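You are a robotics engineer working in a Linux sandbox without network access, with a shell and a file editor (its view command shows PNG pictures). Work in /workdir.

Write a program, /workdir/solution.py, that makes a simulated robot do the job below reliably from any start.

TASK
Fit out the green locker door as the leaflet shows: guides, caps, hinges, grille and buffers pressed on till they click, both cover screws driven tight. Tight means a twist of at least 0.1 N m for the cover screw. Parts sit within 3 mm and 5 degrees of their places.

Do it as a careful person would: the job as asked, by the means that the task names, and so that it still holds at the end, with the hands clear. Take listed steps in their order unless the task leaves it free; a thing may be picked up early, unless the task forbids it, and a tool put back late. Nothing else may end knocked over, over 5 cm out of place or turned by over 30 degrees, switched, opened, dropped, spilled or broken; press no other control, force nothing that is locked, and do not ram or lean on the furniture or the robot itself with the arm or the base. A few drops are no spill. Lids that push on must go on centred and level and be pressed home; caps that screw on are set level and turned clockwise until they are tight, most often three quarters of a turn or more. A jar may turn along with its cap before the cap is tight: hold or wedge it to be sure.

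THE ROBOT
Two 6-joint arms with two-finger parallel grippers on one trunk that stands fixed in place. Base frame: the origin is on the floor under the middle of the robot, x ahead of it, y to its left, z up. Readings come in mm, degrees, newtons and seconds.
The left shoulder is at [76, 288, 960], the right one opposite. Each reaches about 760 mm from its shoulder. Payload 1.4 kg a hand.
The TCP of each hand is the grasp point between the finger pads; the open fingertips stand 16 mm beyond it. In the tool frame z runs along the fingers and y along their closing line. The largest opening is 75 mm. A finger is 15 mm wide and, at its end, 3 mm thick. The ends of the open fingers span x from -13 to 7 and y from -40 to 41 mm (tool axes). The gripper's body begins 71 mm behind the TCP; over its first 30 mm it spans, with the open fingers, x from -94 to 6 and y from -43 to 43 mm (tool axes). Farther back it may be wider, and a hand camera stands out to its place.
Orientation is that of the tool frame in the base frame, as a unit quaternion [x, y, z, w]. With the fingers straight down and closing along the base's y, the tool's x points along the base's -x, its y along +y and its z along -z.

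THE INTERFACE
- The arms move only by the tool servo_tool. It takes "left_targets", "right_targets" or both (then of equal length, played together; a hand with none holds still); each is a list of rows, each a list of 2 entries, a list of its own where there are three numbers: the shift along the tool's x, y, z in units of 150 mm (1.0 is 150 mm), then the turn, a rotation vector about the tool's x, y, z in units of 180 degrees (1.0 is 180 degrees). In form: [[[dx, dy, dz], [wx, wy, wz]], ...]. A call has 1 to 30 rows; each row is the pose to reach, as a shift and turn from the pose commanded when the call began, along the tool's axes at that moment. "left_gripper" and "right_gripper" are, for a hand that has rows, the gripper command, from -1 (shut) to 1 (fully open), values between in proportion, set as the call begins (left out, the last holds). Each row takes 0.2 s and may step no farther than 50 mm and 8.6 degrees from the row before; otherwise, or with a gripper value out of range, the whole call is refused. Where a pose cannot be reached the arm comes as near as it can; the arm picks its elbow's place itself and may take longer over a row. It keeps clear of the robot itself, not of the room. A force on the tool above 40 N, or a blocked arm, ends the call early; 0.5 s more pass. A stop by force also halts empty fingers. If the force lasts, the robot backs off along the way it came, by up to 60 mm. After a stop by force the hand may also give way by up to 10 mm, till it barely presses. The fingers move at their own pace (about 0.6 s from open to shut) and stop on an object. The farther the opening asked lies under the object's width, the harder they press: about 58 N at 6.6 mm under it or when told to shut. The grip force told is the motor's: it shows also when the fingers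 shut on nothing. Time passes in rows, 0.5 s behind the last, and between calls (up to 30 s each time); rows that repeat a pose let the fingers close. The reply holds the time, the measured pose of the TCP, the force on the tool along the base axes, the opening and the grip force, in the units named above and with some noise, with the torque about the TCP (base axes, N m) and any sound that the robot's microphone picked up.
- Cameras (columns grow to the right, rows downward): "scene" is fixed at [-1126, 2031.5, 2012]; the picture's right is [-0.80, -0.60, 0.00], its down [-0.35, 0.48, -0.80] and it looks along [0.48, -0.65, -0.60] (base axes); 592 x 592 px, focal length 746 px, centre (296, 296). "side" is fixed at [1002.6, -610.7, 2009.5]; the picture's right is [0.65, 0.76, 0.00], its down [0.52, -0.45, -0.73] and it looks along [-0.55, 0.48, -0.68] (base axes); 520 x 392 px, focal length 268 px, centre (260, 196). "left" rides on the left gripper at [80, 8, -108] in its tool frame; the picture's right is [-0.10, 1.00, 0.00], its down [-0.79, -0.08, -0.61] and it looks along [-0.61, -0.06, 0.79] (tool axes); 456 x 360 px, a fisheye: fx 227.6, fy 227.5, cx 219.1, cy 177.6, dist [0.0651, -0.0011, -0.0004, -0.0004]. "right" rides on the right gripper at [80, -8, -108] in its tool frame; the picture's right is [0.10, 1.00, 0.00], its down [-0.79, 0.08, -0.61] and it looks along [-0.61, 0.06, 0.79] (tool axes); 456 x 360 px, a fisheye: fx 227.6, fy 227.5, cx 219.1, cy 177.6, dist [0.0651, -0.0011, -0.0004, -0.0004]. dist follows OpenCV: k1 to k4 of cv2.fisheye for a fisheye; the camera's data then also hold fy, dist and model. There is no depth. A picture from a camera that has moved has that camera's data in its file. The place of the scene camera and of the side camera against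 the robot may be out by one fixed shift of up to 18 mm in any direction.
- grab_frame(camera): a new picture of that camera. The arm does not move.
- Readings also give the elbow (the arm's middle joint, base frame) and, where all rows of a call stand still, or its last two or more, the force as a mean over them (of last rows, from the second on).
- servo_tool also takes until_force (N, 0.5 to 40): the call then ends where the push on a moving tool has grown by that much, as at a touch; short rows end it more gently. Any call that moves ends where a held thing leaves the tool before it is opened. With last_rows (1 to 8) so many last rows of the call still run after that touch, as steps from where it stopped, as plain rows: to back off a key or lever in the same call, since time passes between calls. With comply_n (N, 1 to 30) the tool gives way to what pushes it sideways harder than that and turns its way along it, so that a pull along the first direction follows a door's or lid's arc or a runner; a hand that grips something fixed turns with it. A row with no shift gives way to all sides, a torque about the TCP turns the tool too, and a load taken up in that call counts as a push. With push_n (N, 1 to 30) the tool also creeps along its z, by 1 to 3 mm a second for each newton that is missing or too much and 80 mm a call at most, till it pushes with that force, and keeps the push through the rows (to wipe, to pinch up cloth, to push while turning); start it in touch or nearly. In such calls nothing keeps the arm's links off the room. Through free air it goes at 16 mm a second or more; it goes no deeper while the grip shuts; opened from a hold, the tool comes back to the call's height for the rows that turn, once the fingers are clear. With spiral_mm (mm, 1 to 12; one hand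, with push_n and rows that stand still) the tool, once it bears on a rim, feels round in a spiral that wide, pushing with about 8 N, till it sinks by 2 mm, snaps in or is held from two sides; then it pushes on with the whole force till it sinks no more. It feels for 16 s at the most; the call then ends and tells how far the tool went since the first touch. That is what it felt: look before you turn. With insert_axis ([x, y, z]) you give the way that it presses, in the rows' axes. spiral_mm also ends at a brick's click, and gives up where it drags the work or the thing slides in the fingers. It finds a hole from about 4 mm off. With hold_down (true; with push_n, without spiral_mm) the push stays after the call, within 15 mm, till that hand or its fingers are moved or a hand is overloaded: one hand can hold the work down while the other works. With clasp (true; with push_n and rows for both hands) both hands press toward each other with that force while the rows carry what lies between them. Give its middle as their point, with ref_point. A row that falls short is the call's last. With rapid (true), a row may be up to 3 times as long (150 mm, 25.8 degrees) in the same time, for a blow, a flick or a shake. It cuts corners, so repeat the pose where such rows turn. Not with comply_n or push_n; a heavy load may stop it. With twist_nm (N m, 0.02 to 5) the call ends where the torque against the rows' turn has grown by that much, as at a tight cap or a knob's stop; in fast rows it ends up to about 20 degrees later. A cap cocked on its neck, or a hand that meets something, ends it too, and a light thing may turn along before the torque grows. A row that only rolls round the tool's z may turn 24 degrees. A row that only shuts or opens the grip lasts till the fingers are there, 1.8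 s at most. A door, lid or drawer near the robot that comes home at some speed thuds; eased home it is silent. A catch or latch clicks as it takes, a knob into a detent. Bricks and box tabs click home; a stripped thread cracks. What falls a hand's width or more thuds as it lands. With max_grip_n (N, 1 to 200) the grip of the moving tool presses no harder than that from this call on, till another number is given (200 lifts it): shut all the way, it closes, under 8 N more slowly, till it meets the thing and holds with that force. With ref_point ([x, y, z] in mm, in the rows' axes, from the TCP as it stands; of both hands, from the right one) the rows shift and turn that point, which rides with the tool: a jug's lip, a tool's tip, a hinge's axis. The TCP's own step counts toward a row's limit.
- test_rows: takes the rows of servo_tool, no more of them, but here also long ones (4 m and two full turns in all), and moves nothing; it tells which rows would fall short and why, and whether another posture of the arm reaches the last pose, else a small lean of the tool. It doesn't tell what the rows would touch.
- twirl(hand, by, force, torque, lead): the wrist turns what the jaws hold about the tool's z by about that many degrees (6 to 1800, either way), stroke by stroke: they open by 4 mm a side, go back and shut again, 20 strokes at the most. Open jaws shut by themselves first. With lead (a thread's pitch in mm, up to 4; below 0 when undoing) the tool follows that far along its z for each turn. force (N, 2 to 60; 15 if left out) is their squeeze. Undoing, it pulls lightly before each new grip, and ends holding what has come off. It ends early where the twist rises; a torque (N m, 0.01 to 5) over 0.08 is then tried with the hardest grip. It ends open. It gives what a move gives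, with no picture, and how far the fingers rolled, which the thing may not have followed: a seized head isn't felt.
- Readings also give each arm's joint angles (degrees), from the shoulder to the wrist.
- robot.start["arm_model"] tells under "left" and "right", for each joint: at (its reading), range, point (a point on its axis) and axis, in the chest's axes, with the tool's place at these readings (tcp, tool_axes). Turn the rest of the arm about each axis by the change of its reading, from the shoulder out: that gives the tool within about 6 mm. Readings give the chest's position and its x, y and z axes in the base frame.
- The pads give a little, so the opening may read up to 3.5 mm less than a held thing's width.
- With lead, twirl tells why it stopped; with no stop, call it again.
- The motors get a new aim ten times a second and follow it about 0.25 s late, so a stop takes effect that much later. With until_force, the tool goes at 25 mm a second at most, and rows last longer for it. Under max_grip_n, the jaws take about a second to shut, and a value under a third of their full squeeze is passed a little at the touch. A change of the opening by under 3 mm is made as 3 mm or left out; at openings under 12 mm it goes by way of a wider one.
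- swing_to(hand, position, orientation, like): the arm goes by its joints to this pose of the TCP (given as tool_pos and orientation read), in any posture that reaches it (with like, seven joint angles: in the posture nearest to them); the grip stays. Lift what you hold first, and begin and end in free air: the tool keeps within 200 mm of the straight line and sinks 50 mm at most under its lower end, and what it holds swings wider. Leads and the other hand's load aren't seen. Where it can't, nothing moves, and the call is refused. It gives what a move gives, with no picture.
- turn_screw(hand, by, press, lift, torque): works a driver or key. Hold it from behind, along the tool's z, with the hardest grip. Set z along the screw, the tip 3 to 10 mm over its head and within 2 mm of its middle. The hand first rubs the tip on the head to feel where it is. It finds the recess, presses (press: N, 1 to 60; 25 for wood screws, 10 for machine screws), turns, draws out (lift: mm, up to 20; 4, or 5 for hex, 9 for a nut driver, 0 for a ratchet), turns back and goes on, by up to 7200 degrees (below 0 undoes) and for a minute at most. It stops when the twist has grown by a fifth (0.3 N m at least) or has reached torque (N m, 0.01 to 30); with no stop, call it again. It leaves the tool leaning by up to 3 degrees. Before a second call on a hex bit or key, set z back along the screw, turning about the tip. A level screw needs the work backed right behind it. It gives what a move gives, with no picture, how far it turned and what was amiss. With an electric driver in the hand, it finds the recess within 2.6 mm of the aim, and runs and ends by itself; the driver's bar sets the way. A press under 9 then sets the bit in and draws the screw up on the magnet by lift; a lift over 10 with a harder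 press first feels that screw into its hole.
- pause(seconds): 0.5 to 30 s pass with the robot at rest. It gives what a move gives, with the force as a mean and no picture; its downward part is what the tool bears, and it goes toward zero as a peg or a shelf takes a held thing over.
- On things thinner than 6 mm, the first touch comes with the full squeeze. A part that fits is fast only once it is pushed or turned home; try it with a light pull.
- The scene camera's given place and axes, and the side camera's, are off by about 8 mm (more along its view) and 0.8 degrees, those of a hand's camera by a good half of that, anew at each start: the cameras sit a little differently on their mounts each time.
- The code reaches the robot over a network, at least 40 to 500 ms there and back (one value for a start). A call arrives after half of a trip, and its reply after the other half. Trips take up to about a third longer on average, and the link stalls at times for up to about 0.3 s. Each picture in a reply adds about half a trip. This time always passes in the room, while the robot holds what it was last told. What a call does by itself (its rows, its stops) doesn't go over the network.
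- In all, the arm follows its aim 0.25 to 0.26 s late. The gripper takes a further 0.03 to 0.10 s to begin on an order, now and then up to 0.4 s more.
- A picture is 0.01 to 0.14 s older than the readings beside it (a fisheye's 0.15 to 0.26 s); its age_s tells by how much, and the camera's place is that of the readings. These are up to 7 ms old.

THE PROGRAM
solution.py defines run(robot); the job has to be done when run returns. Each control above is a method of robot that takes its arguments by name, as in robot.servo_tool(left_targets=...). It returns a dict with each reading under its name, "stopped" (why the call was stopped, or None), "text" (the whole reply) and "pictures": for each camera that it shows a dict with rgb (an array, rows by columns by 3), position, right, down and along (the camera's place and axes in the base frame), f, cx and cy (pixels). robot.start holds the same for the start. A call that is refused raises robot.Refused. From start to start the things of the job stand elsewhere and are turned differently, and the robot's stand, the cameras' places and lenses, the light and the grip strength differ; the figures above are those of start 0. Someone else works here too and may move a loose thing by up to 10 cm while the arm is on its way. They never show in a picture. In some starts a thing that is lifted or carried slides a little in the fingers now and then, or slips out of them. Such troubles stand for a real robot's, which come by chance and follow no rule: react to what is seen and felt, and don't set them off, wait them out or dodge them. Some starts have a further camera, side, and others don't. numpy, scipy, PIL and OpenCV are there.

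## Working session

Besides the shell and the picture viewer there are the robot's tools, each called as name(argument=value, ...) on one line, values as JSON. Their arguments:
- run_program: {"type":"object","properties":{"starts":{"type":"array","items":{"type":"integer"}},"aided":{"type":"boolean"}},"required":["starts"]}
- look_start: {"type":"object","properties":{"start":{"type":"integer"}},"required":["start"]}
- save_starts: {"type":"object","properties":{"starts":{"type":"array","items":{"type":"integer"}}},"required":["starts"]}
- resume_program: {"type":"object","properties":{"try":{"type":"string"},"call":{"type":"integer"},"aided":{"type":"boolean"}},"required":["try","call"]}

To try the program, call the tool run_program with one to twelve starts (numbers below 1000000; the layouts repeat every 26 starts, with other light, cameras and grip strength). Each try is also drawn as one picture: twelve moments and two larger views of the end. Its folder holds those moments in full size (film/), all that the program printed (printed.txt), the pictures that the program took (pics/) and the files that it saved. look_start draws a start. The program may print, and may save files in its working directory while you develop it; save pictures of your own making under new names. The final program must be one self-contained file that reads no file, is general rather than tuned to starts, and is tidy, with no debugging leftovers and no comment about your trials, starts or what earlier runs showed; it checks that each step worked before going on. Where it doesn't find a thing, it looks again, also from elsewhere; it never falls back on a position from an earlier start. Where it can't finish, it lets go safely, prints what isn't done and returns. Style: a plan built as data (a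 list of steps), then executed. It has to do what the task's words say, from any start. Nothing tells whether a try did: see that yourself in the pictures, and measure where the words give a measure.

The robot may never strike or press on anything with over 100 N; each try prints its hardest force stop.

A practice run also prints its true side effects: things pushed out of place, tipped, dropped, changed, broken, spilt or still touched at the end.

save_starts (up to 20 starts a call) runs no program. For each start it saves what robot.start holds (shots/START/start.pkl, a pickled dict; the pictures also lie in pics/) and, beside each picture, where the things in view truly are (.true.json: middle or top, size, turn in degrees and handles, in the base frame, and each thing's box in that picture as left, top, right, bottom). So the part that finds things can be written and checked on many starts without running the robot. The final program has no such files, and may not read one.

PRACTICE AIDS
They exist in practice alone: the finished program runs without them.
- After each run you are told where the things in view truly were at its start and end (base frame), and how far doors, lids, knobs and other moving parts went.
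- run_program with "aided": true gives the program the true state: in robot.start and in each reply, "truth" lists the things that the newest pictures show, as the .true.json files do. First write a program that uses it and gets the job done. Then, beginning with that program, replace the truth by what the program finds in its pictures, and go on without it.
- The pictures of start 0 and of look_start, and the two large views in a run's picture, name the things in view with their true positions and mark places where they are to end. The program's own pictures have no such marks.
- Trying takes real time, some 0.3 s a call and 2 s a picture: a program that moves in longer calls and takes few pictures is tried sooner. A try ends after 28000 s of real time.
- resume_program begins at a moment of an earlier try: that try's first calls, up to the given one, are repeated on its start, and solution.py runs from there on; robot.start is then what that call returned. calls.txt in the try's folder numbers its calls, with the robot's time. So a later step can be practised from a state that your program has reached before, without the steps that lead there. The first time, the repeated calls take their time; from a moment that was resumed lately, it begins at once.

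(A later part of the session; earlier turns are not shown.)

```bash
cd /workdir; cat src/10_geometry.py src/20_models.py src/25_kinds.py
```

```text
import copy
import functools
import itertools
from dataclasses import dataclass, field

import cv2
import numpy as np
from scipy.sparse.csgraph import connected_components
from scipy.spatial import ConvexHull
from scipy.spatial.transform import Rotation

HANDS = ("left", "right")
SIDE = {"left": 1, "right": -1}
X, Y, Z = np.eye(3)


# ---------------------------------------------------------------- geometry

def first(items):
    return items[0]


def unit(v):
    v = np.asarray(v, float)
    return v / (np.linalg.norm(v, axis=-1, keepdims=True) + 1e-12)


def rot(vector):
    """Rotation matrix of a rotation vector in degrees."""
    return cv2.Rodrigues(np.radians(np.asarray(vector, float)))[0]


def rotvec(matrix):
    """Rotation vector in degrees of a rotation matrix or pose."""
    m = np.asarray(matrix)[:3, :3]
    skew = np.array([m[2, 1] - m[1, 2], m[0, 2] - m[2, 0], m[1, 0] - m[0, 1]]) / 2
    sine, cosine = np.linalg.norm(skew), (np.trace(m) - 1) / 2
    if cosine > -0.99:
        return unit(skew) * np.degrees(np.arctan2(sine, cosine))
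    axis = np.linalg.eigh(m + m.T)[1][:, 2]
    return axis * (1 if axis @ skew >= 0 else -1) * np.degrees(np.arctan2(sine, cosine))


def frame(place=(0, 0, 0), turn=(0, 0, 0)):
    """Pose from a position and a rotation (a vector in degrees, or a matrix)."""
    pose = np.eye(4)
    pose[:3, :3] = turn if np.ndim(turn) == 2 else rot(turn)
    pose[:3, 3] = place
    return pose


def inverse(pose):
    return frame(-pose[:3, :3].T @ pose[:3, 3], pose[:3, :3].T)


def carry(pose, points):
    """The points moved by a pose, or by each of many."""
    if pose.ndim > 2:
        return points @ pose[..., :3, :3].swapaxes(-1, -2) + pose[..., None, :3, 3]
    return np.asarray(points, float) @ pose[:3, :3].T + pose[:3, 3]


def shifted(pose, shift):
    return frame(pose[:3, 3] + shift, pose[:3, :3])


def nudged(pose, step, about=None):
    """The pose shifted by step[:3] and turned by step[3:] about a point, in the outer axes."""
    about = pose[:3, 3] if about is None else about
    turn = rot(step[3:6])
    return frame(turn @ (pose[:3, 3] - about) + about + step[:3], turn @ pose[:3, :3])


def offset(pose, origin):
    """The step that nudges origin into pose."""
    return np.r_[pose[:3, 3] - origin[:3, 3], rotvec(pose[:3, :3] @ origin[:3, :3].T)]


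def blend(a, b, share):
    return nudged(a, offset(b, a) * share)


def lever(arm, axes=np.eye(3)):
    """How a step along and about these axes nudges a pose that lies at the end of this arm."""
    return np.block([[axes, np.radians(np.cross(axes.T, arm)).T], [np.zeros((3, 3)), axes]])


def angle_between(a, b):
    return np.degrees(np.arccos(np.clip(unit(a) @ unit(b), -1, 1)))


def turn_onto(a, b):
    """The smallest rotation that takes direction a to direction b."""
    axis = np.cross(a, b)
    if np.linalg.norm(axis) < 1e-9:
        axis = np.cross(a, X if abs(unit(a)[0]) < 0.9 else Y)
    return rot(unit(axis) * angle_between(a, b))


def least_squares(residuals, prior, start=None, knee=2.0, rounds=6):
    """Robust Gauss-Newton fit with a zero-mean prior (spreads or a covariance). Gives the solution and the data's information."""
    pull = np.linalg.inv(prior) if np.ndim(prior) == 2 else np.diag(np.asarray(prior, float) ** -2)
    x = np.zeros(len(pull)) if start is None else np.array(start, float)
    for turn in range(rounds):
        r = residuals(x)
        if turn % 3 == 0:
            slopes = np.stack([(residuals(x + step) - r) / 0.02 for step in np.eye(len(x)) * 0.02], 1)
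        weight = 1 / (1 + (r / (knee * max(1, 3 - turn))) ** 2)
        information = slopes.T @ (slopes * weight[:, None])
        x -= np.linalg.solve(information + pull, slopes.T @ (weight * r) + pull @ x)
    return x, information


# ---------------------------------------------------------------- solid models

class Solid:
    """A convex solid of one paint, less some convex holes."""

    def __init__(self, points, paint=None, holes=()):
        points = np.asarray(points, float)
        hull = ConvexHull(points)
        self.corners = points[hull.vertices]
        _, first, face = np.unique(np.round(hull.equations, 3) + 0.0, axis=0, return_index=True, return_inverse=True)
        self.normals, self.reach = hull.equations[first, :3], -hull.equations[first, 3]
        self.paint, self.holes = paint, list(holes)
        face = face.ravel()
        self.edges = np.array([points[np.delete(hull.simplices[i], k)]
                               for i, beside in enumerate(hull.neighbors) for k, j in enumerate(beside)
                               if i < j and face[i] != face[j]])

    def edge_points(self, spacing):
        points = [self.corners]
        for a, b in self.edges:
            count = int(np.linalg.norm(b - a) // spacing)
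            points.append(np.linspace(a, b, count + 2)[1:-1])
        return np.concatenate(points)

    def distance(self, points):
        """Signed distance of the points from the solid; an underestimate off its edges."""
        return (points @ self.normals.T - self.reach).max(-1)


def box(xs, ys, zs, paint=None, holes=(), bevel=0.0):
    """A box between these bounds; its upright edges may be rounded."""
    xs, ys = sorted(xs), sorted(ys)
    plan = [(xs[i] + (1 - 2 * i) * bevel * a, ys[j] + (1 - 2 * j) * bevel * b)
            for i in (0, 1) for j in (0, 1) for a, b in ((0, 1), (0.134, 0.5), (0.5, 0.134), (1, 0))]
    return Solid([(x, y, z) for x, y in set(plan) for z in zs], paint, holes)


def peg(centre, profile, paint=None, holes=(), axis=2, sides=16):
    """A turned solid through the (radius, height) pairs of its profile."""
    angles = (np.arange(sides) + 0.5) * 2 * np.pi / sides
    grow = 2 / (1 + np.cos(np.pi / sides))
    points = np.array([(centre[0] + grow * r * np.cos(a), centre[1] + grow * r * np.sin(a), h)
                       for r, h in profile for a in angles])
    return Solid(np.roll(points, axis + 1, 1), paint, holes)


def rod(centre, radius, heights, paint=None, holes=(), axis=2, sides=16):
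    return peg(centre, [(radius, h) for h in heights], paint, holes, axis, sides)


def span(half):
    return -half, half


class Model:
    """A rigid body of solids, with numbered faces for drawing."""

    def __init__(self, *solids):
        self.solids = solids
        faces, self.paints, self.groups, self.normals, self.labels = {}, [], [], [], {}
        for solid in solids:
            for piece in [solid] + solid.holes:
                sign, paint = 1 if piece is solid else -1, piece.paint or solid.paint
                smooth = connected_components(piece.normals @ piece.normals.T > np.cos(np.radians(33)))[1]
                base, labels = len(self.paints), []
                for normal, reach, patch in zip(sign * piece.normals, sign * piece.reach, smooth):
                    key = (paint, *np.round(normal, 2) + 0.0, round(reach, 1))
                    if key not in faces:
                        faces[key] = len(self.paints)
                        self.paints.append(paint)
                        self.groups.append((base, patch))
                        self.normals.append(normal)
                    labels.append(faces[key])
                self.labels[id(solid), id(piece)] = np.array(labels)
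        self.groups = np.unique(self.groups, axis=0, return_inverse=True)[1].ravel()
        self.normals = np.array(self.normals)
        outlines = [solid.edge_points(30) for solid in solids]
        self.outline = np.concatenate(outlines)
        self.starts = np.cumsum([0] + [len(points) for points in outlines[:-1]])
        self.corners = np.concatenate([solid.corners for solid in solids])
        self.low, self.high = self.corners.min(0), self.corners.max(0)
        self.middle, self.radius = (self.low + self.high) / 2, np.linalg.norm(self.high - self.low) / 2

    def distance(self, points):
        return np.min([solid.distance(points) for solid in self.solids], 0)

    def filling(self, spacing):
        """Points that fill the body, at most this far apart."""
        filled = []
        for solid in self.solids:
            axes = [np.linspace(a + 0.2, b - 0.2, int((b - a) / spacing) + 2)
                    for a, b in zip(solid.corners.min(0), solid.corners.max(0))]
            points = np.stack(np.meshgrid(*axes), -1).reshape(-1, 3)
            filled.append(points[np.all([solid.distance(points) < 0] + [hole.distance(points) > 0 for hole in solid.holes], 0)])
        return np.concatenate(filled)


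class Relief:
    """The heights of some bodies, seen from above, over a level ground."""

    def __init__(self, bodies, low, high, ground, cell=1.0):
        self.low, self.cell = np.array(low, float), cell
        self.heights = np.full(np.ceil((high - self.low) / cell).astype(int) + 1, ground, np.float32)
        for body in bodies:
            self.add(*body)

    def add(self, model, pose):
        for solid in model.solids:
            self.add_solid(solid, pose)

    def add_solid(self, solid, pose):
        spots = (carry(pose, solid.corners)[:, :2] - self.low) / self.cell
        (i0, j0), (i1, j1) = np.clip([spots.min(0), spots.max(0) + 2], 0, self.heights.shape).astype(int)
        xs, ys = self.low[0] + np.arange(i0, i1)[:, None] * self.cell, self.low[1] + np.arange(j0, j1) * self.cell
        top, bottom = np.full((2, i1 - i0, j1 - j0), [[[np.inf]], [[-np.inf]]])
        for normal, reach in zip(solid.normals @ pose[:3, :3].T, solid.reach):
            level = (reach + normal @ pose[:3, 3] - normal[0] * xs - normal[1] * ys) / (normal[2] or 1e-9)
            top, bottom = (np.minimum(top, level), bottom) if normal[2] >= 0 else (top, np.maximum(bottom, level))
        area = self.heights[i0:i1, j0:j1]
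        np.maximum(area, np.where(top > bottom, top, -np.inf), out=area)

    def grown(self, margin):
        """The same with everything wider by a margin."""
        other, size = copy.copy(self), 2 * round(margin / self.cell) + 1
        other.heights = cv2.dilate(self.heights, cv2.getStructuringElement(cv2.MORPH_ELLIPSE, (size, size)))
        return other

    def at(self, points):
        spots = [np.clip((points[..., k] - self.low[k]) / self.cell + 0.5, 0, self.heights.shape[k] - 1).astype(np.int32) for k in (0, 1)]
        return self.heights[spots[0], spots[1]]

    def clearance(self, points):
        """How far each set of points could sink."""
        return (points[..., 2] - self.at(points)).min(-1)


# ---------------------------------------------------------------- the kit and the hand
# All measures are in mm. The kit's frame lies on the board under the middle of the door, with x toward
# the hinges and z up. A part's frame lies at its foot and is parallel to the kit's when it is fitted.

BOTH = (1, -1)
TABLE = -12.0
FLOOR = 2.8
LOCK = -55.0


def dot(centre, radius, height):
    return rod(centre, radius, (height - 0.3, height + 1), "black", sides=12)


def stud(centre, radius, height, paint="pin", foot=1.0):
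    return peg(centre, [(radius, foot), (radius, height - 1.6), (radius - 1, height)], paint, sides=12)


def collar(x, y, length, width):
    inside = box((x - length + 1.9, x + length - 1.9), (y - width + 1.9, y + width - 1.9), (FLOOR, 12))
    return box((x - length, x + length), (y - width, y + width), (1, 7.6), "green", [inside])


def door_side(s):
    notch = box((LOCK - 15 * s - 7, LOCK - 15 * s + 7), (160 * s, 180 * s), (14, 30))
    return [box((109.8 * s, 108.3 * s), span(169.6), (0, 19.5), "green"),
            box(span(109.8), (169.6 * s, 168.1 * s), (0, 19.5), "green", [notch]),
            rod((LOCK, 68 * s), 6, (1, 31.6), "pin"),
            peg((LOCK, 68 * s), [(6, 31.6), (4.8, 34)], "steel", [dot((LOCK, 68 * s), 3, 34)]),
            collar(LOCK - 15 * s, 135 * s, 15.4, 10.4),
            stud((LOCK + 15 * s, 40 * s), 2.5, 15), stud((-92, 103 * s), 3, 13), stud((22, 141.8 * s), 3.1, 17.4),
            stud((75.7, 92 * s), 2.8, 11.4), stud((75.7, 124 * s), 2.8, 11.4)]


def board_side(s):
    return [box((-120, -111), (146 * s, 171 * s), (0, 7.5), "brown"),
            box((-120, -87), (171 * s, 180 * s), (0, 7.5), "brown"),
            box((86, 114), (171 * s, 180 * s), (0, 7.5), "brown"),
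            box((5 + 55 * s - 4.3, 5 + 55 * s + 4.3), (334, 406), (0, 12), "brown"),
            rod((-148.3, -246.5 + 25 * s), 7.7, (0, 11), "brown", [rod((-148.3, -246.5 + 25 * s), 3.2, (1, 30), sides=12)])]


DOOR = Model(box(span(109.8), span(169.6), (0, FLOOR), "green"), collar(76, 0, 20.4, 42.4),
             box((63.6, 88.4), span(33.8), (1, FLOOR + 0.3), "black"), *door_side(1), *door_side(-1))
BOARD = Model(box((-199.7, 140), span(428.5), (TABLE, 0), "wood"), *board_side(1), *board_side(-1),
              box((-82, -48), (208, 242), (0, 6.5), "brown", [rod((-65, 225), 8.5, (0.2, 30))]),
              box((-196, -182), (326, 422), (0, 0.3), "paper"))
TABLE_TOP = Model(box((-235, 330), span(640), (TABLE - 30, TABLE), "table"))

SHAPES = {
    "lock case": Model(box(span(25), span(50), (0, 10), "steel", bevel=3.5, holes=[
        dot((15, 40), 3, 10), dot((-15, -40), 3, 10), rod((0, 0), 8, (-1, 11), "shade"),
        rod((0, 22), 8.2, (-1, 11), "shade"), box(span(4.6), (22, 40.8), (-1, 11), "shade"),
        box(span(20), (-34, -18), (2, 11))])),
    "barrel": Model(rod((0, 0), 7.6, (0, 25.4), "brass"), box(span(4), (0, 18.5), (0, 25.4), "brass"),
                    rod((0, 0), 5.5, (20, 25.7), "steel"), box(span(0.5), span(4), (20, 25.9), "black")),
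    "follower": Model(rod((0, 0), 7.5, (0, 10.5), "brass"), box(span(21), span(7), (10.5, 13.5), "brass", bevel=5),
                      box(span(4), span(4), (13.5, 27.5), "slate"),
                      *[stud((15 * s, 0), 2.5, 24.5, "brass", 13.5) for s in BOTH]),
    "dead bolt": Model(box(span(19), span(7), (0, 8), "slate"), box((-14.7, -1.4), span(5.8), (8, 22.5), "slate")),
    "rod guide": Model(Solid([(a * (13 - c), b * (7.8 - c), z) for a in BOTH for b in BOTH
                              for c, z in ((1.2, 0), (0, 1.2), (0, 25.6))],
                             "white", [box(span(5.6), span(20), (14.6, 40))])),
    "latch rod": Model(rod((0, 0), 7.2, (0, 4), "steel", [rod((0, 0), 2.9, (-1, 6), "shade", sides=12)]),
                       Solid([(s * x, y, z) for s in BOTH for x, y in ((5, 4), (5, 171), (2, 177.6)) for z in (0, 4)],
                             "steel")),
    "lock cover": Model(box(span(28), span(76.5), (0, 33), "green", [
        box(span(26), span(90), (-1, 27)), *[rod((0, 68 * s), 3.7, (20, 40), "shade", sides=12) for s in BOTH]])),
    "cover screw": Model(peg((0, 0), [(2, 0), (3, 1), (3, 14)], "steel", sides=12),
                         peg((0, 0), [(5.5, 14), (5.5, 17), (4.5, 18)], "steel")),
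    "grille": Model(box(span(17.8), span(39.8), (0, 16.2), "cream", bevel=1.5, holes=[
        box((x - 1.35, x + 1.35), span(33.3), (1, 30), "black") for x in (-10.2, -3.4, 3.4, 10.2)])),
    "hinge": Model(box((-10.5, 16), span(26), (0, 2.5), "steel", [dot((0, 16 * s), 3, 2.5) for s in BOTH], bevel=2),
                   box((13.3, 16), span(26), (0, 19.5), "steel"), rod((19.5, 14.5), 6.3, span(26), "steel", axis=1),
                   rod((19.5, 14.5), 3, span(29), "slate", axis=1, sides=12)),
    "stiffener": Model(box(span(20), span(154), (0, 1.8), "steel",
                           [rod((0, 142 * s), 3.5, (-1, 5), "shade", sides=12) for s in BOTH]),
                       box(span(12.8), span(126.5), (1.8, 15.7), "steel",
                           [box(span(11.4), span(200), (2.1, 14.3), "shade")])),
    "push cap": Model(peg((0, 0), [(7.9, 0), (7.9, 15), (5, 18), (1.5, 19.3)], "rubber", [rod((0, 0), 3.4, (-1, 12), "black", sides=12)])),
    "buffer": Model(peg((0, 0), [(6.3, 0), (7, 0.8), (7, 19.2), (4.7, 22)], "red", [rod((0, 0), 3.4, (-1, 12), "black", sides=12)])),
    "screwdriver": Model(peg((0, 0), [(10, -83), (13.5, -78), (13.5, -14), (9, -8)], "amber", axis=0),
                         peg((0, 0), [(9, -8), (12.5, 0), (12.5, 11), (8, 16)], "amber", axis=0),
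                         rod((0, 0), 3, (16, 84), "steel", axis=0, sides=12)),
    "leaflet": Model(Solid([(x, 210 * s, z) for s in BOTH for x, z in ((0, 4), (145, 265), (148, 264), (3, 4))], "print"),
                     box((0, 193), span(210), (0, 4), "print")),
}

TIP = 14.7
FINGER_SECTIONS = [(TIP, -5.5, 0.0, 2.4, 2.4), (-11.2, -29.3, 0.6, 6.9, 4.0), (-29.5, -46.5, 1.8, 14.3, 6.0),
                   (-52.5, -60.0, 3.2, 23.6, 20.0), (-61.8, -60.0, 3.2, 23.6, 23.6)]


def finger(s, rack):
    """A finger at no opening, from its sections (z, back, inside, outside at the front and at the back)."""
    cuts = [[(x, s * y, z) for x, y in ((6.3, inner), (6.3, outer), (back, inner), (back, rear))]
            for z, back, inner, outer, rear in FINGER_SECTIONS]
    solids = [Solid(a + b, "hand") for a, b in itertools.pairwise(cuts)]
    if rack:
        solids += [box((-60, 6.3), (3.2 * s, 23.5 * s), (-67.9, -61.8), "hand"),
                   box((-14, 6.3), (-34.9 * s, 5 * s), (-67.9, -63.2), "hand")]
    return Model(*solids)


def palm(s):
    return Model(box((-88, -4), (-38 * s, 45 * s), (-80, -68.5), "hand"), box((-80, 5), span(25), (-80, -77), "hand"),
                 rod((-44, 0), 27, (-150, -80), "hand"))


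GRIPPERS = {hand: (palm(side), finger(1, side == 1), finger(-1, side == -1)) for hand, side in SIDE.items()}


def gripper_bodies(hand, pose, gap):
    return [(model, pose @ frame((0, s * gap / 2, 0))) for model, s in zip(GRIPPERS[hand], (0, 1, -1))]


# ---------------------------------------------------------------- kinds of parts

ROUND = [frame(turn=Z * angle) for angle in range(0, 360, 15)]
HALF_TURN = ROUND[::12]


class Kind:
    """A kind of part: its shape, its main paint, the turns that leave it as it was, and where it can be pinched.

    A pinch is a point between the pads, their closing line, the width there and a cost."""

    def __init__(self, name, paint, symmetry=ROUND[:1], pinches=()):
        self.name, self.model, self.paint, self.symmetry, self.pinches = name, SHAPES[name], paint, symmetry, pinches
        self.cell = float(np.clip(self.model.radius / 20, 1.5, 4))
        self.filling = self.model.filling(0.7 * self.cell)
        self.centre, self.bulk, self.tumbles = self.filling.mean(0), ConvexHull(self.model.corners).area, bool(pinches)

    def apart(self, a, b):
        """The least step between two poses of such a part, about its centre."""
        steps = [offset(a @ turn @ frame(self.centre), b @ frame(self.centre)) for turn in self.symmetry]
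        step = min(steps, key=lambda step: np.linalg.norm(step[3:]))
        if self.symmetry is ROUND:
            step[3:] = rotvec(turn_onto(b[:3, 2], a[:3, 2]))
        return step

    def rests(self):
        """The poses in which it lies still with its centre over the origin, each with the tilt that would tip it."""
        if not self.tumbles:
            return [(frame(-self.centre * (1, 1, 0) - self.model.low[2] * Z), 90)]
        found, corners = [], self.model.corners - self.centre
        for *down, height in np.unique(np.round(ConvexHull(corners).equations, 4), axis=0) * (1, 1, 1, -1):
            pose = frame(height * Z, turn_onto(down, -Z))
            points = carry(pose, corners)
            inset = cv2.pointPolygonTest(cv2.convexHull(points[points[:, 2] < 0.1, :2].astype(np.float32)), (0, 0), True)
            found.append((pose @ frame(-self.centre), np.degrees(np.arctan2(inset, height))))
        rests = []
        for pose, steadiness in sorted(found, key=lambda rest: -rest[1]):
            if steadiness > -4 and all(angle_between(pose[2, :3], (other @ turn)[2, :3]) > 30
                                      for other, _ in rests for turn in self.symmetry):
                rests.append((pose, steadiness))
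        return rests

    def twins(self, pose):
        """The poses in which it would look much the same."""
        poses = [pose]
        for axis in (Z, X, Y):
            other = pose @ nudged(np.eye(4), np.r_[0, 0, 0, 180 * axis], self.model.middle)
            if self.tumbles and all(np.linalg.norm(self.apart(other, each)[3:]) > 10 for each in poses):
                poses.append(other)
        return poses[1:]

    def headings(self, rest, step):
        """The rest turned about the upright in steps of about so many degrees, but for turns that change nothing."""
        same = sum(angle_between(rest[2, :3], (rest @ turn)[2, :3]) < 1 for turn in self.symmetry)
        return [frame(turn=Z * angle) @ rest for angle in np.linspace(0, 360 / same, max(1, round(360 / same / step)), False)]


KINDS = {kind.name: kind for kind in (
    Kind("lock case", "steel", pinches=[((0, y, 8), X, 50, abs(y) / 60) for y in (0, 18, -18)]),
    Kind("barrel", "brass", pinches=[((0, 0, 19), X, 15.2, 0), ((0, 0, 12), X, 15.2, 0), ((0, 5.4, 19), Y, 26.1, 0.15),
                                     ((0, 0, 12.7), Z, 25.7, 0.2)]),
    Kind("follower", "brass", HALF_TURN, [((0, 0, 23), Y, 8, 0), ((0, 0, 9), Y, 15, 0.1), ((0, 0, 20.5), X, 35, 0.4)]),
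    Kind("dead bolt", "slate", pinches=[((-8, 0, 17), Y, 11.6, 0), ((-8, 0, 17), X, 13.3, 0.05), ((0, 0, 6), Y, 14, 0.1),
                                        ((0, 0, 5), X, 38, 0.2), ((-8, 0, 11.2), Z, 22.5, 0.2)]),
    Kind("rod guide", "white", HALF_TURN, [((0, 0, 13), X, 26, 0), ((0, 0, 19), X, 26, 0), ((0, 0, 11), Y, 15.6, 0.1)]),
    Kind("latch rod", "steel", [np.eye(4), frame(4 * Z, 180 * Y)],
         [((0, y, 4.3), X, 10, abs(y - 75) / 150) for y in (35, 50, 85, 100)]),
    Kind("lock cover", "green", HALF_TURN, [((0, y, 25), X, 56, abs(y) / 80) for y in (0, 22, -22)]),
    Kind("cover screw", "steel", ROUND, [((0, 0, 15.7), X, 10.5, 0), ((0, 0, 7), X, 6, 0.3)]),
    Kind("grille", "cream", HALF_TURN, [((0, y, 13.5), X, 35.6, abs(y) / 60) for y in (0, 18, -18)]),
    Kind("hinge", "steel", pinches=[((19.5, 0, 14.5), Y, 58, 0), ((19.5, 0, 14.5), X, 12.6, 0.3)]),
    Kind("stiffener", "steel", HALF_TURN, [((0, y, 13), X, 25.6, abs(y) / 80) for y in (0, 25, -25)]),
    Kind("push cap", "rubber", ROUND, [((0, 0, 10.5), X, 15.8, 0), ((0, 0, 9.6), Z, 19.3, 0.3)]),
    Kind("buffer", "red", ROUND, [((0, 0, 11), X, 14, 0), ((0, 0, 15), X, 14, 0.05), ((0, 0, 11), Z, 22, 0.1)]),
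    Kind("screwdriver", "amber"),
    Kind("leaflet", "print"),
)}
```

```bash
cd /workdir; cat src/30_vision.py src/40_kinematics.py src/50_arm.py
```

```text
# ---------------------------------------------------------------- pictures

TILE, RIM, SLOTS = 8, 2, 12


class Lens:
    """A fisheye lens, with tables of its rays."""

    def __init__(self, picture):
        self.focal = np.array([picture["f"], picture["fy"]])
        self.centre = np.array([picture["cx"], picture["cy"]])
        self.bend = np.array(picture["dist"])
        self.size = np.array(picture["rgb"].shape[1::-1])
        self.tables = {}

    def stretch(self, angle):
        square = angle * angle
        return 1 + square * (self.bend[0] + square * (self.bend[1] + square * (self.bend[2] + square * self.bend[3])))

    def project(self, points):
        side = np.hypot(points[..., 0], points[..., 1]) + 1e-9
        angle = np.minimum(np.arctan2(side, points[..., 2]), 1.75)
        return self.centre + self.focal * points[..., :2] * (angle * self.stretch(angle) / side)[..., None]

    def rays(self, pixels):
        plane = (pixels - self.centre) / self.focal
        radius = angle = np.hypot(plane[..., 0], plane[..., 1]) + 1e-9
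        for _ in range(8):
            angle = radius / self.stretch(angle)
        return np.concatenate([plane * (np.sin(angle) / radius)[..., None], np.cos(angle)[..., None]], -1)

    def table(self, scale, fine):
        """Rays of fine x fine samples in each pixel of the picture shrunk by scale, with a rim around it."""
        if (scale, fine) not in self.tables:
            cols, rows = np.meshgrid(*[np.arange((n // scale + 2 * RIM) * fine) for n in self.size])
            stagger = (np.stack([rows % 2, 1 - cols % 2], -1) - 0.5) * 0.5 * (fine > 1)
            pixels = ((np.stack([cols, rows], -1) + 0.5 + stagger) / fine - RIM) * scale - 0.5
            self.tables[scale, fine] = np.moveaxis(self.rays(pixels), -1, 0).astype(np.float32).copy()
        return self.tables[scale, fine]


@functools.lru_cache
def blur_matrices(fine, blur):
    """Weights that take a tile's samples, and the borders between them, to its pixels."""
    places = (np.arange((TILE + 2 * RIM) * fine) + 0.5) / fine - RIM - 0.5
    weights = [np.exp(-0.5 * ((np.arange(TILE)[:, None] - at) / blur) ** 2) for at in (places, places[:-1] + 0.5 / fine)]
    return [(w / w.sum(1, keepdims=True)).astype(np.float32) for w in weights]


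@dataclass
class Marks:
    """Edges of a body found in a picture: each point shows at this distance along its direction."""
    points: np.ndarray
    directions: np.ndarray
    distances: np.ndarray
    spreads: np.ndarray

    def errors(self, lens, body_in_camera):
        pixels = lens.project(carry(body_in_camera, self.points))
        return ((pixels * self.directions).sum(1) - self.distances) / self.spreads


NO_MARKS = Marks(np.zeros((0, 3)), np.zeros((0, 2)), np.zeros(0), np.zeros(0))


class Drawing:
    """Bodies, as (model, pose in the camera's frame), ray-cast into a window of a picture."""

    def __init__(self, lens, bodies, window=None, scale=1, fine=1):
        self.lens, self.bodies, self.scale, self.fine = lens, bodies, scale, fine
        size = lens.size // scale
        low, high = (np.zeros(2), size) if window is None else np.asarray(window) / scale
        corner = np.clip(low // TILE, 0, size // TILE - 1).astype(int)
        self.low, self.tiles = corner * TILE, np.clip(np.ceil(high / TILE) - corner, 1, size // TILE - corner).astype(int)
        (u0, v0), (u1, v1) = self.low * fine, (self.low + self.tiles * TILE + 2 * RIM) * fine
        self.rays = lens.table(scale, fine)[:, v0:v1, u0:u1]
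        self.nearness = np.full(self.rays.shape[1:], 1e-5, np.float32)
        self.label = np.zeros(self.rays.shape[1:], np.int32)
        owners, groups, self.paints = [[-1]], [[0]], ["void"]
        for index, (model, pose) in enumerate(bodies):
            first = len(self.paints)
            if self.cast(model, pose, first):
                owners.append(np.full(len(model.paints), index))
                groups.append(model.groups + first)
                self.paints += model.paints
        self.owner, self.group = np.concatenate(owners), np.concatenate(groups)

    def cast(self, model, pose, first):
        pixels = self.lens.project(carry(pose, model.outline))
        samples = ((pixels + 0.5) / self.scale + RIM - self.low) * self.fine
        limit = self.label.shape[::-1]
        lows = np.clip(np.minimum.reduceat(samples, model.starts) - 2 * self.fine, 0, limit).astype(int)
        highs = np.clip(np.maximum.reduceat(samples, model.starts) + 2 * self.fine + 1, 0, limit).astype(int)
        shown = np.flatnonzero((highs > lows).all(1))
        eye = -pose[:3, :3].T @ pose[:3, 3]

        def crossing(piece, rays):
            """Inverse distances at which the rays enter and leave the piece's planes."""
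            gaps = piece.reach - piece.normals @ eye
            slopes = (piece.normals @ pose[:3, :3].T / np.where(gaps == 0, 1e-6, gaps)[:, None]).astype(np.float32)
            return slopes[gaps < 0] @ rays, slopes[gaps >= 0] @ rays, gaps < 0

        for index in shown:
            solid = model.solids[index]
            area = np.s_[lows[index, 1]:highs[index, 1], lows[index, 0]:highs[index, 0]]
            rays = self.rays[(slice(None), *area)].reshape(3, -1)
            enter, leave, front = crossing(solid, rays)
            if not front.any():
                continue
            near, far = enter.min(0), np.maximum(leave.max(0), self.nearness[area].ravel())
            hit = np.flatnonzero(near > far)
            near, far = near[hit], far[hit]
            label = model.labels[id(solid), id(solid)][front][enter[:, hit].argmin(0)]
            bores = [(hole, *crossing(hole, rays[:, hit])) for hole in solid.holes]
            for hole, enter, leave, front in bores + bores[-2::-1]:
                out = leave.max(0)
                inside = np.flatnonzero((near > out) & (near < enter.min(0, initial=np.inf)))
                near[inside] = out[inside]
                label[inside] = model.labels[id(solid), id(hole)][~front][leave[:, inside].argmax(0)]
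            keep = near > far
            where = np.divmod(hit[keep], highs[index, 0] - lows[index, 0])
            self.nearness[area][where], self.label[area][where] = near[keep], label[keep] + first
        return len(shown) > 0

    @property
    def area(self):
        """The pixels of the picture that are drawn."""
        return np.s_[self.low[1]:self.low[1] + self.tiles[1] * TILE, self.low[0]:self.low[0] + self.tiles[0] * TILE]

    def inner(self, samples):
        """An array of samples without its rim."""
        rim = RIM * self.fine
        return samples[rim:rim + self.tiles[1] * TILE * self.fine, rim:rim + self.tiles[0] * TILE * self.fine]

    def by_tile(self, values):
        return values.reshape(self.tiles[1], -1, self.tiles[0], len(values) // self.tiles[1]).mean((1, 3))

    def cut(self, array, chosen, shrink=(0, 0)):
        """The chosen tiles of an array of samples, with their rims."""
        side, step = (TILE + 2 * RIM) * self.fine, TILE * self.fine
        windows = np.lib.stride_tricks.sliding_window_view(array, (side - shrink[0], side - shrink[1]), (0, 1))
        return windows[chosen[0] * step, chosen[1] * step]

    def borders(self, members):
        """Where edges of these bodies run between neighbouring samples, across and down, and how near they are."""
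        owner, group = self.owner[self.label], self.group[self.label]
        wanted = np.zeros(len(self.bodies) + 1, bool)
        wanted[list(members)] = True
        slack = 1 + 4 * self.scale / self.fine / self.lens.focal[0]
        found = []
        for a, b in ((np.s_[:, :-1], np.s_[:, 1:]), (np.s_[:-1], np.s_[1:])):
            first, second = self.nearness[a], self.nearness[b]
            on_top = np.where(owner[a] > owner[b], first * slack > second, first > second * slack)
            mine = (group[a] != group[b]) & wanted[np.where(on_top, owner[a], owner[b])]
            found.append(mine * np.maximum(first, second))
        return found

    def paint(self, image, chosen, blur, loose=0.7):
        """Fit a colour to each face in each chosen tile. Gives what the edge finder and the scores need."""
        labels = self.cut(self.label, chosen)
        count = len(labels)
        present = np.flatnonzero(np.bincount(labels.ravel()))
        rank = np.zeros(present[-1] + 1, int)
        rank[present] = np.arange(len(present))
        keys = rank[labels] + len(present) * np.arange(count)[:, None, None]
        shares = np.bincount(keys.ravel(), minlength=count * len(present)).reshape(count, -1)
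        slots = min(SLOTS, (shares > 0).sum(1).max())
        order = np.argsort(-shares, 1)
        slot = np.minimum(np.argsort(order, 1), slots - 1).ravel()[keys]
        faces = order[:, :slots]
        soften = blur_matrices(self.fine, blur)[0]
        masks = (slot[:, None] == np.arange(slots)[:, None, None]).astype(np.float32)
        cover = (soften @ masks @ soften.T).reshape(count, slots, -1)
        windows = np.lib.stride_tricks.sliding_window_view(image, (TILE, TILE), (0, 1))
        seen = windows[self.low[1] + chosen[0] * TILE, self.low[0] + chosen[1] * TILE].reshape(count, 3, -1).swapaxes(1, 2)
        gram, sums = cover @ cover.swapaxes(1, 2), cover @ seen
        total = np.bincount((faces[:, :, None] * len(present) + faces[:, None]).ravel(), gram.ravel(), len(present) ** 2)
        total = total.reshape(len(present), -1) + 1e-3 * np.eye(len(present))
        for family, pull in ((self.group[present], 0.8), (np.array(self.paints)[present], 0.3)):
            same = family[:, None] == family
            total += pull * (np.eye(len(present)) - same / same.sum(1))
        pooled = np.zeros((len(present), 3))
        np.add.at(pooled, faces, sums)
        typical = np.linalg.solve(total, pooled)
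        solver = np.linalg.inv(gram + loose * np.eye(slots)).astype(np.float32)
        colours = solver @ (sums + loose * typical[faces]).astype(np.float32)
        return slot, present[faces], cover, solver, colours, seen - cover.swapaxes(1, 2) @ colours

    def misfit(self, image, chosen):
        """For each chosen tile, the log of what is left unexplained when every face takes its own colour."""
        return np.log((self.paint(image, chosen, 0.8)[-1] ** 2).mean((1, 2)) + 4)

    def marks(self, image, members, blur=0.75, most=400):
        """Where the edges of these bodies really lie, as points in the frame of the first of them."""
        across, down = self.borders(members)
        rim, step = RIM * self.fine, TILE * self.fine
        near = np.maximum(self.inner(across), self.inner(down))
        rows, cols = np.nonzero(near)
        tile = rows // step * self.tiles[0] + cols // step
        counts = np.bincount(tile, minlength=self.tiles.prod())
        picked = np.flatnonzero(counts >= 3 * self.fine)
        if not len(picked):
            return NO_MARKS
        picked = picked[np.argsort(-counts[picked] * (1 + picked * 0.618 % 1), kind="stable")[:most]]
        chosen = np.divmod(picked, self.tiles[0])
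        spots = self.rays[:, rows + rim, cols + rim] / near[rows, cols]
        spots = np.stack([np.bincount(tile, axis, len(counts))[picked] for axis in spots], 1) / counts[picked, None]

        slot, _, cover, solver, colours, error = self.paint(image, chosen, blur)
        drawn = np.moveaxis(colours[np.arange(len(picked))[:, None, None], slot], -1, 1)
        soften, between = blur_matrices(self.fine, blur)
        slopes = np.stack([soften @ (np.diff(drawn, axis=3) * (self.cut(across, chosen, (0, 1)) > 0)[:, None]) @ between.T,
                           between @ (np.diff(drawn, axis=2) * (self.cut(down, chosen, (1, 0)) > 0)[:, None]) @ soften.T], 1)
        slopes = -self.fine * slopes.reshape(len(picked), 6, -1)
        free = slopes - (slopes @ cover.swapaxes(1, 2)) @ solver @ cover
        slopes, free = slopes.reshape(len(picked), 2, -1), free.reshape(len(picked), 2, -1)
        error = error.swapaxes(1, 2).reshape(len(picked), -1)
        strength, directions = np.linalg.eigh((slopes @ free.swapaxes(1, 2)).astype(float))
        strength = np.maximum(strength, 1e-3)
        directions = directions.swapaxes(1, 2)
        shifts = (directions @ (slopes @ error[..., None]))[..., 0] / strength
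        noise = np.maximum((error ** 2).sum(1) - (strength * shifts ** 2).sum(1), 0) / error.shape[1] + 3
        spreads = np.sqrt(8 * noise[:, None] / np.maximum(strength - 0.08 * strength[:, 1:], 1e-3) + 0.15 ** 2)
        tiles, ways = np.nonzero(spreads < 1.0)
        directions, spots = directions[tiles, ways], spots[tiles]
        distances = (self.lens.project(spots) * directions).sum(1) + self.scale * np.clip(1.2 * shifts[tiles, ways], -2.5, 2.5)
        return Marks(carry(inverse(self.bodies[members[0]][1]), spots), directions, distances, self.scale * spreads[tiles, ways])


# ---------------------------------------------------------------- arm kinematics

JOINT_POINTS = np.array([[60, 0, 0], [80, 0, 0], [80, 0, 264], [325, 0, 324], [325, 0, 250], [325, 0, 250.0]])
JOINT_AXES = np.array([Z, Y, Y, Y, X, Z])
JOINT_LOW = np.array([-148, -88, -88, -178, -88, -118.0])
JOINT_HIGH = np.array([148, 118, 85, -2, 88, 118.0])
UPPER_ARM, FOREARM, WRIST = 264.0, np.hypot(245, 60), 74.0
DOWN = np.diag([-1.0, 1, -1])


def shoulder(hand):
    return np.array([0, 300.0 * SIDE[hand], 960])


def joint_angles(hand, reading):
    """The six joint angles of the model, from the seven that are read."""
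    q, s = reading[f"{hand}_joint angles"], SIDE[hand]
    return np.array([-s * q[0], q[1], q[3] - 90, q[4] - 90, s * (q[5] - 90), s * q[6]])


def forward(hand, joints):
    """The tool's pose in the base frame, with a point on each joint's axis and its direction."""
    pose, points, axes = frame(shoulder(hand)), [], []
    for point, axis, angle in zip(JOINT_POINTS, JOINT_AXES, joints):
        points.append(carry(pose, point))
        axes.append(pose[:3, :3] @ axis)
        turn = rot(axis * angle)
        pose = pose @ frame(point - turn @ point, turn)
    return pose @ frame((281, 0, 83.7), DOWN), np.array(points), np.array(axes)


def solve(hand, poses, zero=0.0):
    """Joint angles for one or many tool poses, and how far inside the arm's range they lie (below 0: outside)."""
    turn = poses[..., :3, :3] @ DOWN
    wrist = poses[..., :3, 3] + poses[..., :3, :3] @ [-44, 0, -166.3] - shoulder(hand) - 60 * X
    heading = np.arctan2(wrist[..., 1], wrist[..., 0])
    c, s = np.cos(heading)[..., None], np.sin(heading)[..., None]
    ahead, aside = c * turn[..., 0, :] + s * turn[..., 1, :], c * turn[..., 1, :] - s * turn[..., 0, :]
    pitch = np.arctan2(ahead[..., 2], turn[..., 2, 2])
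    out = np.hypot(wrist[..., 0], wrist[..., 1]) - 20 + WRIST * np.sin(pitch)
    up = wrist[..., 2] + WRIST * np.cos(pitch)
    cosine = (out ** 2 + up ** 2 - UPPER_ARM ** 2 - FOREARM ** 2) / (2 * UPPER_ARM * FOREARM)
    bend = np.arccos(np.clip(cosine, -1, 1))
    lift = np.arctan2(out, up) - np.arctan2(FOREARM * np.sin(bend), UPPER_ARM + FOREARM * np.cos(bend))
    elbow = bend - np.arctan2(245, 60)
    joints = np.degrees(np.stack([heading, lift, elbow, pitch - lift - elbow, np.arcsin(np.clip(-aside[..., 2], -1, 1)),
                                  np.arctan2(aside[..., 0], aside[..., 1])], -1)) - zero
    stretch = (UPPER_ARM + FOREARM - np.hypot(out, up)) / 2
    return joints, np.minimum(np.minimum(joints - JOINT_LOW, JOINT_HIGH - joints).min(-1), stretch)


def jacobian(tool, points, axes):
    return np.r_[np.radians(np.cross(axes, tool[:3, 3] - points)).T, axes.T]


def gravity_torques(tool, points, axes):
    """Rough torques (N m) of the arm's own weight at its joints."""
    masses = ((points[2], 1.2, 1), ((points[2] + points[3]) / 2, 1.0, 2), (points[3], 0.5, 2), (points[4], 0.5, 3),
              (carry(tool, (-44, 0, -110)), 1.0, 5))
    return sum(9.81e-3 * mass * (np.cross(place - points, -Z) * axes).sum(1) * (np.arange(6) <= link)
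               for place, mass, link in masses)


def leaning(yaw, pitch):
    """The tool's orientation when it points down but for a lean by pitch toward the heading yaw."""
    return rot(yaw * Z) @ rot(-pitch * Y) @ DOWN


# ---------------------------------------------------------------- the arms

FRICTION = np.array([0.04, 0.25, 0.08, 0.45, 0.38, 0.5])
BACKLASH = np.array([0.16, 0.05, 0.03, 0.04, 0.08, 0.08])
STICKINESS = np.array([0.3, 0.6, 0.3, 2.5, 2.5, 0.8])
JOINT_SCATTER = np.array([0.1, 0.05, 0.05, 0.08, 0.12, 0.12])
POSE_SCATTER = np.diag([0.4, 0.4, 0.4, 0.1, 0.1, 0.1]) ** 2
ERROR_SPREADS = np.r_[1, 1.5, 1.5, 3, 2, 2.5, 2, 2, 3, 0.5, 0.7, 0.4, 15, 15, 15, 0.6, 1, 2, 0.04, 0.1, 0.3, 1, [0.4] * 6]
WIDEST = 75.0


class Arm:
    """An arm with its hand. It learns from the hand's pictures where it truly stands in the kit's frame."""

    def __init__(self, robot, hand):
        self.robot, self.hand = robot, hand
        self.base = np.eye(4)
        self.errors, self.doubt = np.zeros(len(ERROR_SPREADS)), np.diag(ERROR_SPREADS ** 2)
        self.sightings = []
        self.drag, self.slack, self.residue = np.zeros(6), np.zeros(6), np.zeros(6)
        self.joints = joint_angles(hand, robot.start)
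        self.read(robot.start)
        picture = robot.start["pictures"][hand]
        self.lens = Lens(picture)
        self.mount = inverse(self.read_pose) @ camera_pose(picture)
        self.cast = np.array([0, -0.06, 4.8], np.float32)
        self.load = None

    def read(self, reply):
        self.reply = reply
        self.gap = reply[f"{self.hand}_finger_gap"]
        self.force = np.array(reply[f"{self.hand}_contact_force"])
        self.read_pose = frame(reply[f"{self.hand}_tool_pos"],
                               Rotation.from_quat(reply[f"{self.hand}_orientation"]).as_matrix())
        joints = joint_angles(self.hand, reply)
        tool, points, axes = forward(self.hand, joints)
        slopes = jacobian(tool, points, axes)[:3]
        joints += slopes.T @ np.linalg.solve(slopes @ slopes.T + 0.5 * np.eye(3), self.read_pose[:3, 3] - tool[:3, 3])
        self.slack = np.clip(self.slack - (joints - self.joints), -BACKLASH, BACKLASH)
        self.residue = self.residue * np.exp(-np.abs(joints - self.joints).max() / 60)
        self.joints = joints

    def predict(self, joints, slack):
        """The true pose of the hand at these joint readings, and its slopes by the errors of the arm."""
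        zero, mount, base, sag, play = np.split(self.errors, (6, 12, 18, 22))
        torques = gravity_torques(*forward(self.hand, joints))
        tool, points, axes = forward(self.hand, joints + zero + np.r_[0, sag, 0] * torques + (1 + play) * slack)
        stand = nudged(self.base, base, carry(self.base, shoulder(self.hand)))
        pose = stand @ tool @ frame(mount[:3], mount[3:])
        slopes = jacobian(pose, carry(stand, points), axes @ stand[:3, :3].T)
        return pose, np.c_[slopes, lever(np.zeros(3), pose[:3, :3]), lever(pose[:3, 3] - carry(stand, shoulder(self.hand))),
                           (slopes * torques)[:, 1:5], slopes * slack]

    @property
    def pose(self):
        return nudged(self.predict(self.joints, self.slack)[0], self.residue)

    def uncertainty(self):
        slopes = self.predict(self.joints, self.slack)[1]
        return slopes @ self.doubt @ slopes.T + scatter(slopes)

    def learn(self, pose, information):
        """Take in a pose of the hand that a picture gave, with what the picture alone says about it."""
        slopes = self.predict(self.joints, self.slack)[1]
        weight = np.linalg.inv(np.eye(6) + information @ scatter(slopes)) @ information
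        pull = np.linalg.solve(self.uncertainty(), offset(pose, self.pose))
        measured = nudged(pose, np.linalg.solve(information + 1e-2 * np.eye(6), pull))
        self.sightings = self.sightings[:16] + self.sightings[16:][-30:] + [(self.joints, self.slack, measured, weight)]
        for _ in range(3 if len(self.sightings) < 4 else 1):
            total, push = np.diag(ERROR_SPREADS ** -2.0), -self.errors / ERROR_SPREADS ** 2
            for joints, slack, seen, trust in self.sightings:
                expected, slopes = self.predict(joints, slack)
                miss = offset(seen, expected)
                trust = trust / (1 + miss @ trust @ miss / 40 * (len(self.sightings) >= 4))
                total, push = total + slopes.T @ trust @ slopes, push + slopes.T @ trust @ miss
            self.doubt = np.linalg.inv(total)
            self.errors = self.errors + self.doubt @ push
        expected, slopes = self.predict(self.joints, self.slack)
        loose = JOINT_SCATTER ** 2 * (slopes[:, :6].T @ np.linalg.solve(scatter(slopes), offset(pose, expected)))
        self.slack = np.clip(self.slack + loose, -BACKLASH, BACKLASH)
        self.residue = offset(pose, self.predict(self.joints, self.slack)[0])

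    def forget(self, joints):
        self.sightings = [sighting for sighting in self.sightings if sighting[0] is not joints]

    def reach(self, poses):
        """Joint readings for these true poses, roughly, and how far inside the arm's range they lie."""
        zero, mount, base, sag, _ = np.split(self.errors, (6, 12, 18, 22))
        stand = nudged(self.base, base, carry(self.base, shoulder(self.hand)))
        return solve(self.hand, inverse(stand) @ poses @ inverse(frame(mount[:3], mount[3:])),
                     zero + np.r_[0, sag, 0] * [0, 13, 6.5, 0.5, 0, 0])

    def joints_for(self, pose):
        """The joint readings that bring the hand from where it is to this true pose."""
        aim = pose
        for _ in range(2):
            joints = self.reach(aim)[0]
            aim = nudged(aim, offset(pose, nudged(self.predict(joints, self.slack)[0], self.residue)))
        joints = self.reach(aim)[0]
        slack = np.clip(self.slack - (joints - self.joints) * 2, -BACKLASH, BACKLASH)
        return joints - (slack - self.slack) * (1 + self.errors[22:])

    def call(self, rows, opening=None, **options):
        if opening is not None:
            options[f"{self.hand}_gripper"] = float(np.clip(2 * opening / WIDEST - 1, -1, 1))
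        rows = [[(row[:3, 3] / 150).tolist(), (rotvec(row) / 180).tolist()] for row in rows]
        self.read(self.robot.servo_tool(**{f"{self.hand}_targets": rows}, **options))
        trace(self, rows, options)  #DBG
        return self.reply

    def follow(self, path, still=1, **options):
        """Go through these joint readings, one to a row, leading each joint by its friction. False if stopped."""
        for first in range(0, len(path), 24):
            aim, last, rows = forward(self.hand, self.joints + FRICTION * self.drag)[0], self.joints, [np.eye(4)]
            for joints in path[first:first + 24]:
                self.drag, last = np.clip(self.drag + (joints - last) / 0.08, -1, 1), joints
                rows.append(inverse(aim) @ forward(self.hand, joints + FRICTION * self.drag)[0])
            steps = [blend(a, b, k / n) for a, b in itertools.pairwise(rows)
                     for n in [rows_between(a, b, 49, 8.4)] for k in range(1, n + 1)]
            steps += steps[-1:] * still * (first + 24 >= len(path))
            if self.call(steps[:30], **options)["stopped"]:
                return False
        return True

    def glide(self, pose, speed=60, **options):
        """Go along a straight line to a true pose, at about this many mm a second."""
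        start = self.pose
        shares = eased(rows_between(start, pose, speed / 5, min(5, speed / 15)))
        return self.follow([self.joints_for(blend(start, pose, share)) for share in shares], **options)

    def swing(self, joints, **options):
        """Go by the joints to these readings."""
        poses = [forward(self.hand, self.joints + (joints - self.joints) * share)[0] for share in np.linspace(0, 1, 9)]
        rows = max(rows_between(a, b, 38 / 8, 6.5 / 8) for a, b in itertools.pairwise(poses))
        return self.follow([self.joints + (joints - self.joints) * share for share in eased(rows)], **options)

    def creep(self, aim, shift=(0, 0, 0), span=40):
        """Take one small step: on by this shift, and part of the way to the aim that the last step missed.

        The sticky wrist joints are spared, unless a miss in heading matters for a load of this span."""
        weights = np.r_[1, 1, 1, 0.7, 0.7, np.radians(span)]
        slopes = self.predict(self.joints, self.slack)[1][:, :6] * weights[:, None]
        step = 0.7 * np.linalg.solve(slopes.T @ slopes + np.diag(STICKINESS ** 2), slopes.T @ (weights * offset(aim, self.pose)))
        step += self.reach(shifted(aim, shift))[0] - self.reach(aim)[0]
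        step -= (np.clip(self.slack - 2 * step, -BACKLASH, BACKLASH) - self.slack) * (1 + self.errors[22:])
        self.drag = np.clip(self.drag + step / FRICTION, -1, 1)
        row = inverse(forward(self.hand, self.joints)[0]) @ forward(self.hand, self.joints + step)[0]
        count = rows_between(np.eye(4), row, 6, 3)
        return not self.call([blend(np.eye(4), row, (k + 1) / count) for k in range(count)])["stopped"]

    def wait(self, rows=1, **options):
        return self.call([np.eye(4)] * rows, **options)


def scatter(slopes):
    return POSE_SCATTER + slopes[:, :6] * JOINT_SCATTER ** 2 @ slopes[:, :6].T


def rows_between(a, b, shift, turn):
    step = offset(b, a)
    return max(1, int(np.ceil(max(np.linalg.norm(step[:3]) / shift, np.linalg.norm(step[3:]) / turn))))


def eased(rows):
    """Shares of a way, row by row, with no step longer than one of so many even ones; it starts and ends softly."""
    steps = np.r_[[0.5] * (rows > 2), np.ones(rows - (rows > 1)), [0.5, 0.15] if rows > 1 else []]
    return np.cumsum(steps) / steps.sum()


def camera_pose(picture):
    left, _, right = np.linalg.svd(np.array([picture["right"], picture["down"], picture["along"]]).T)
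    return frame(picture["position"], left @ right)
```

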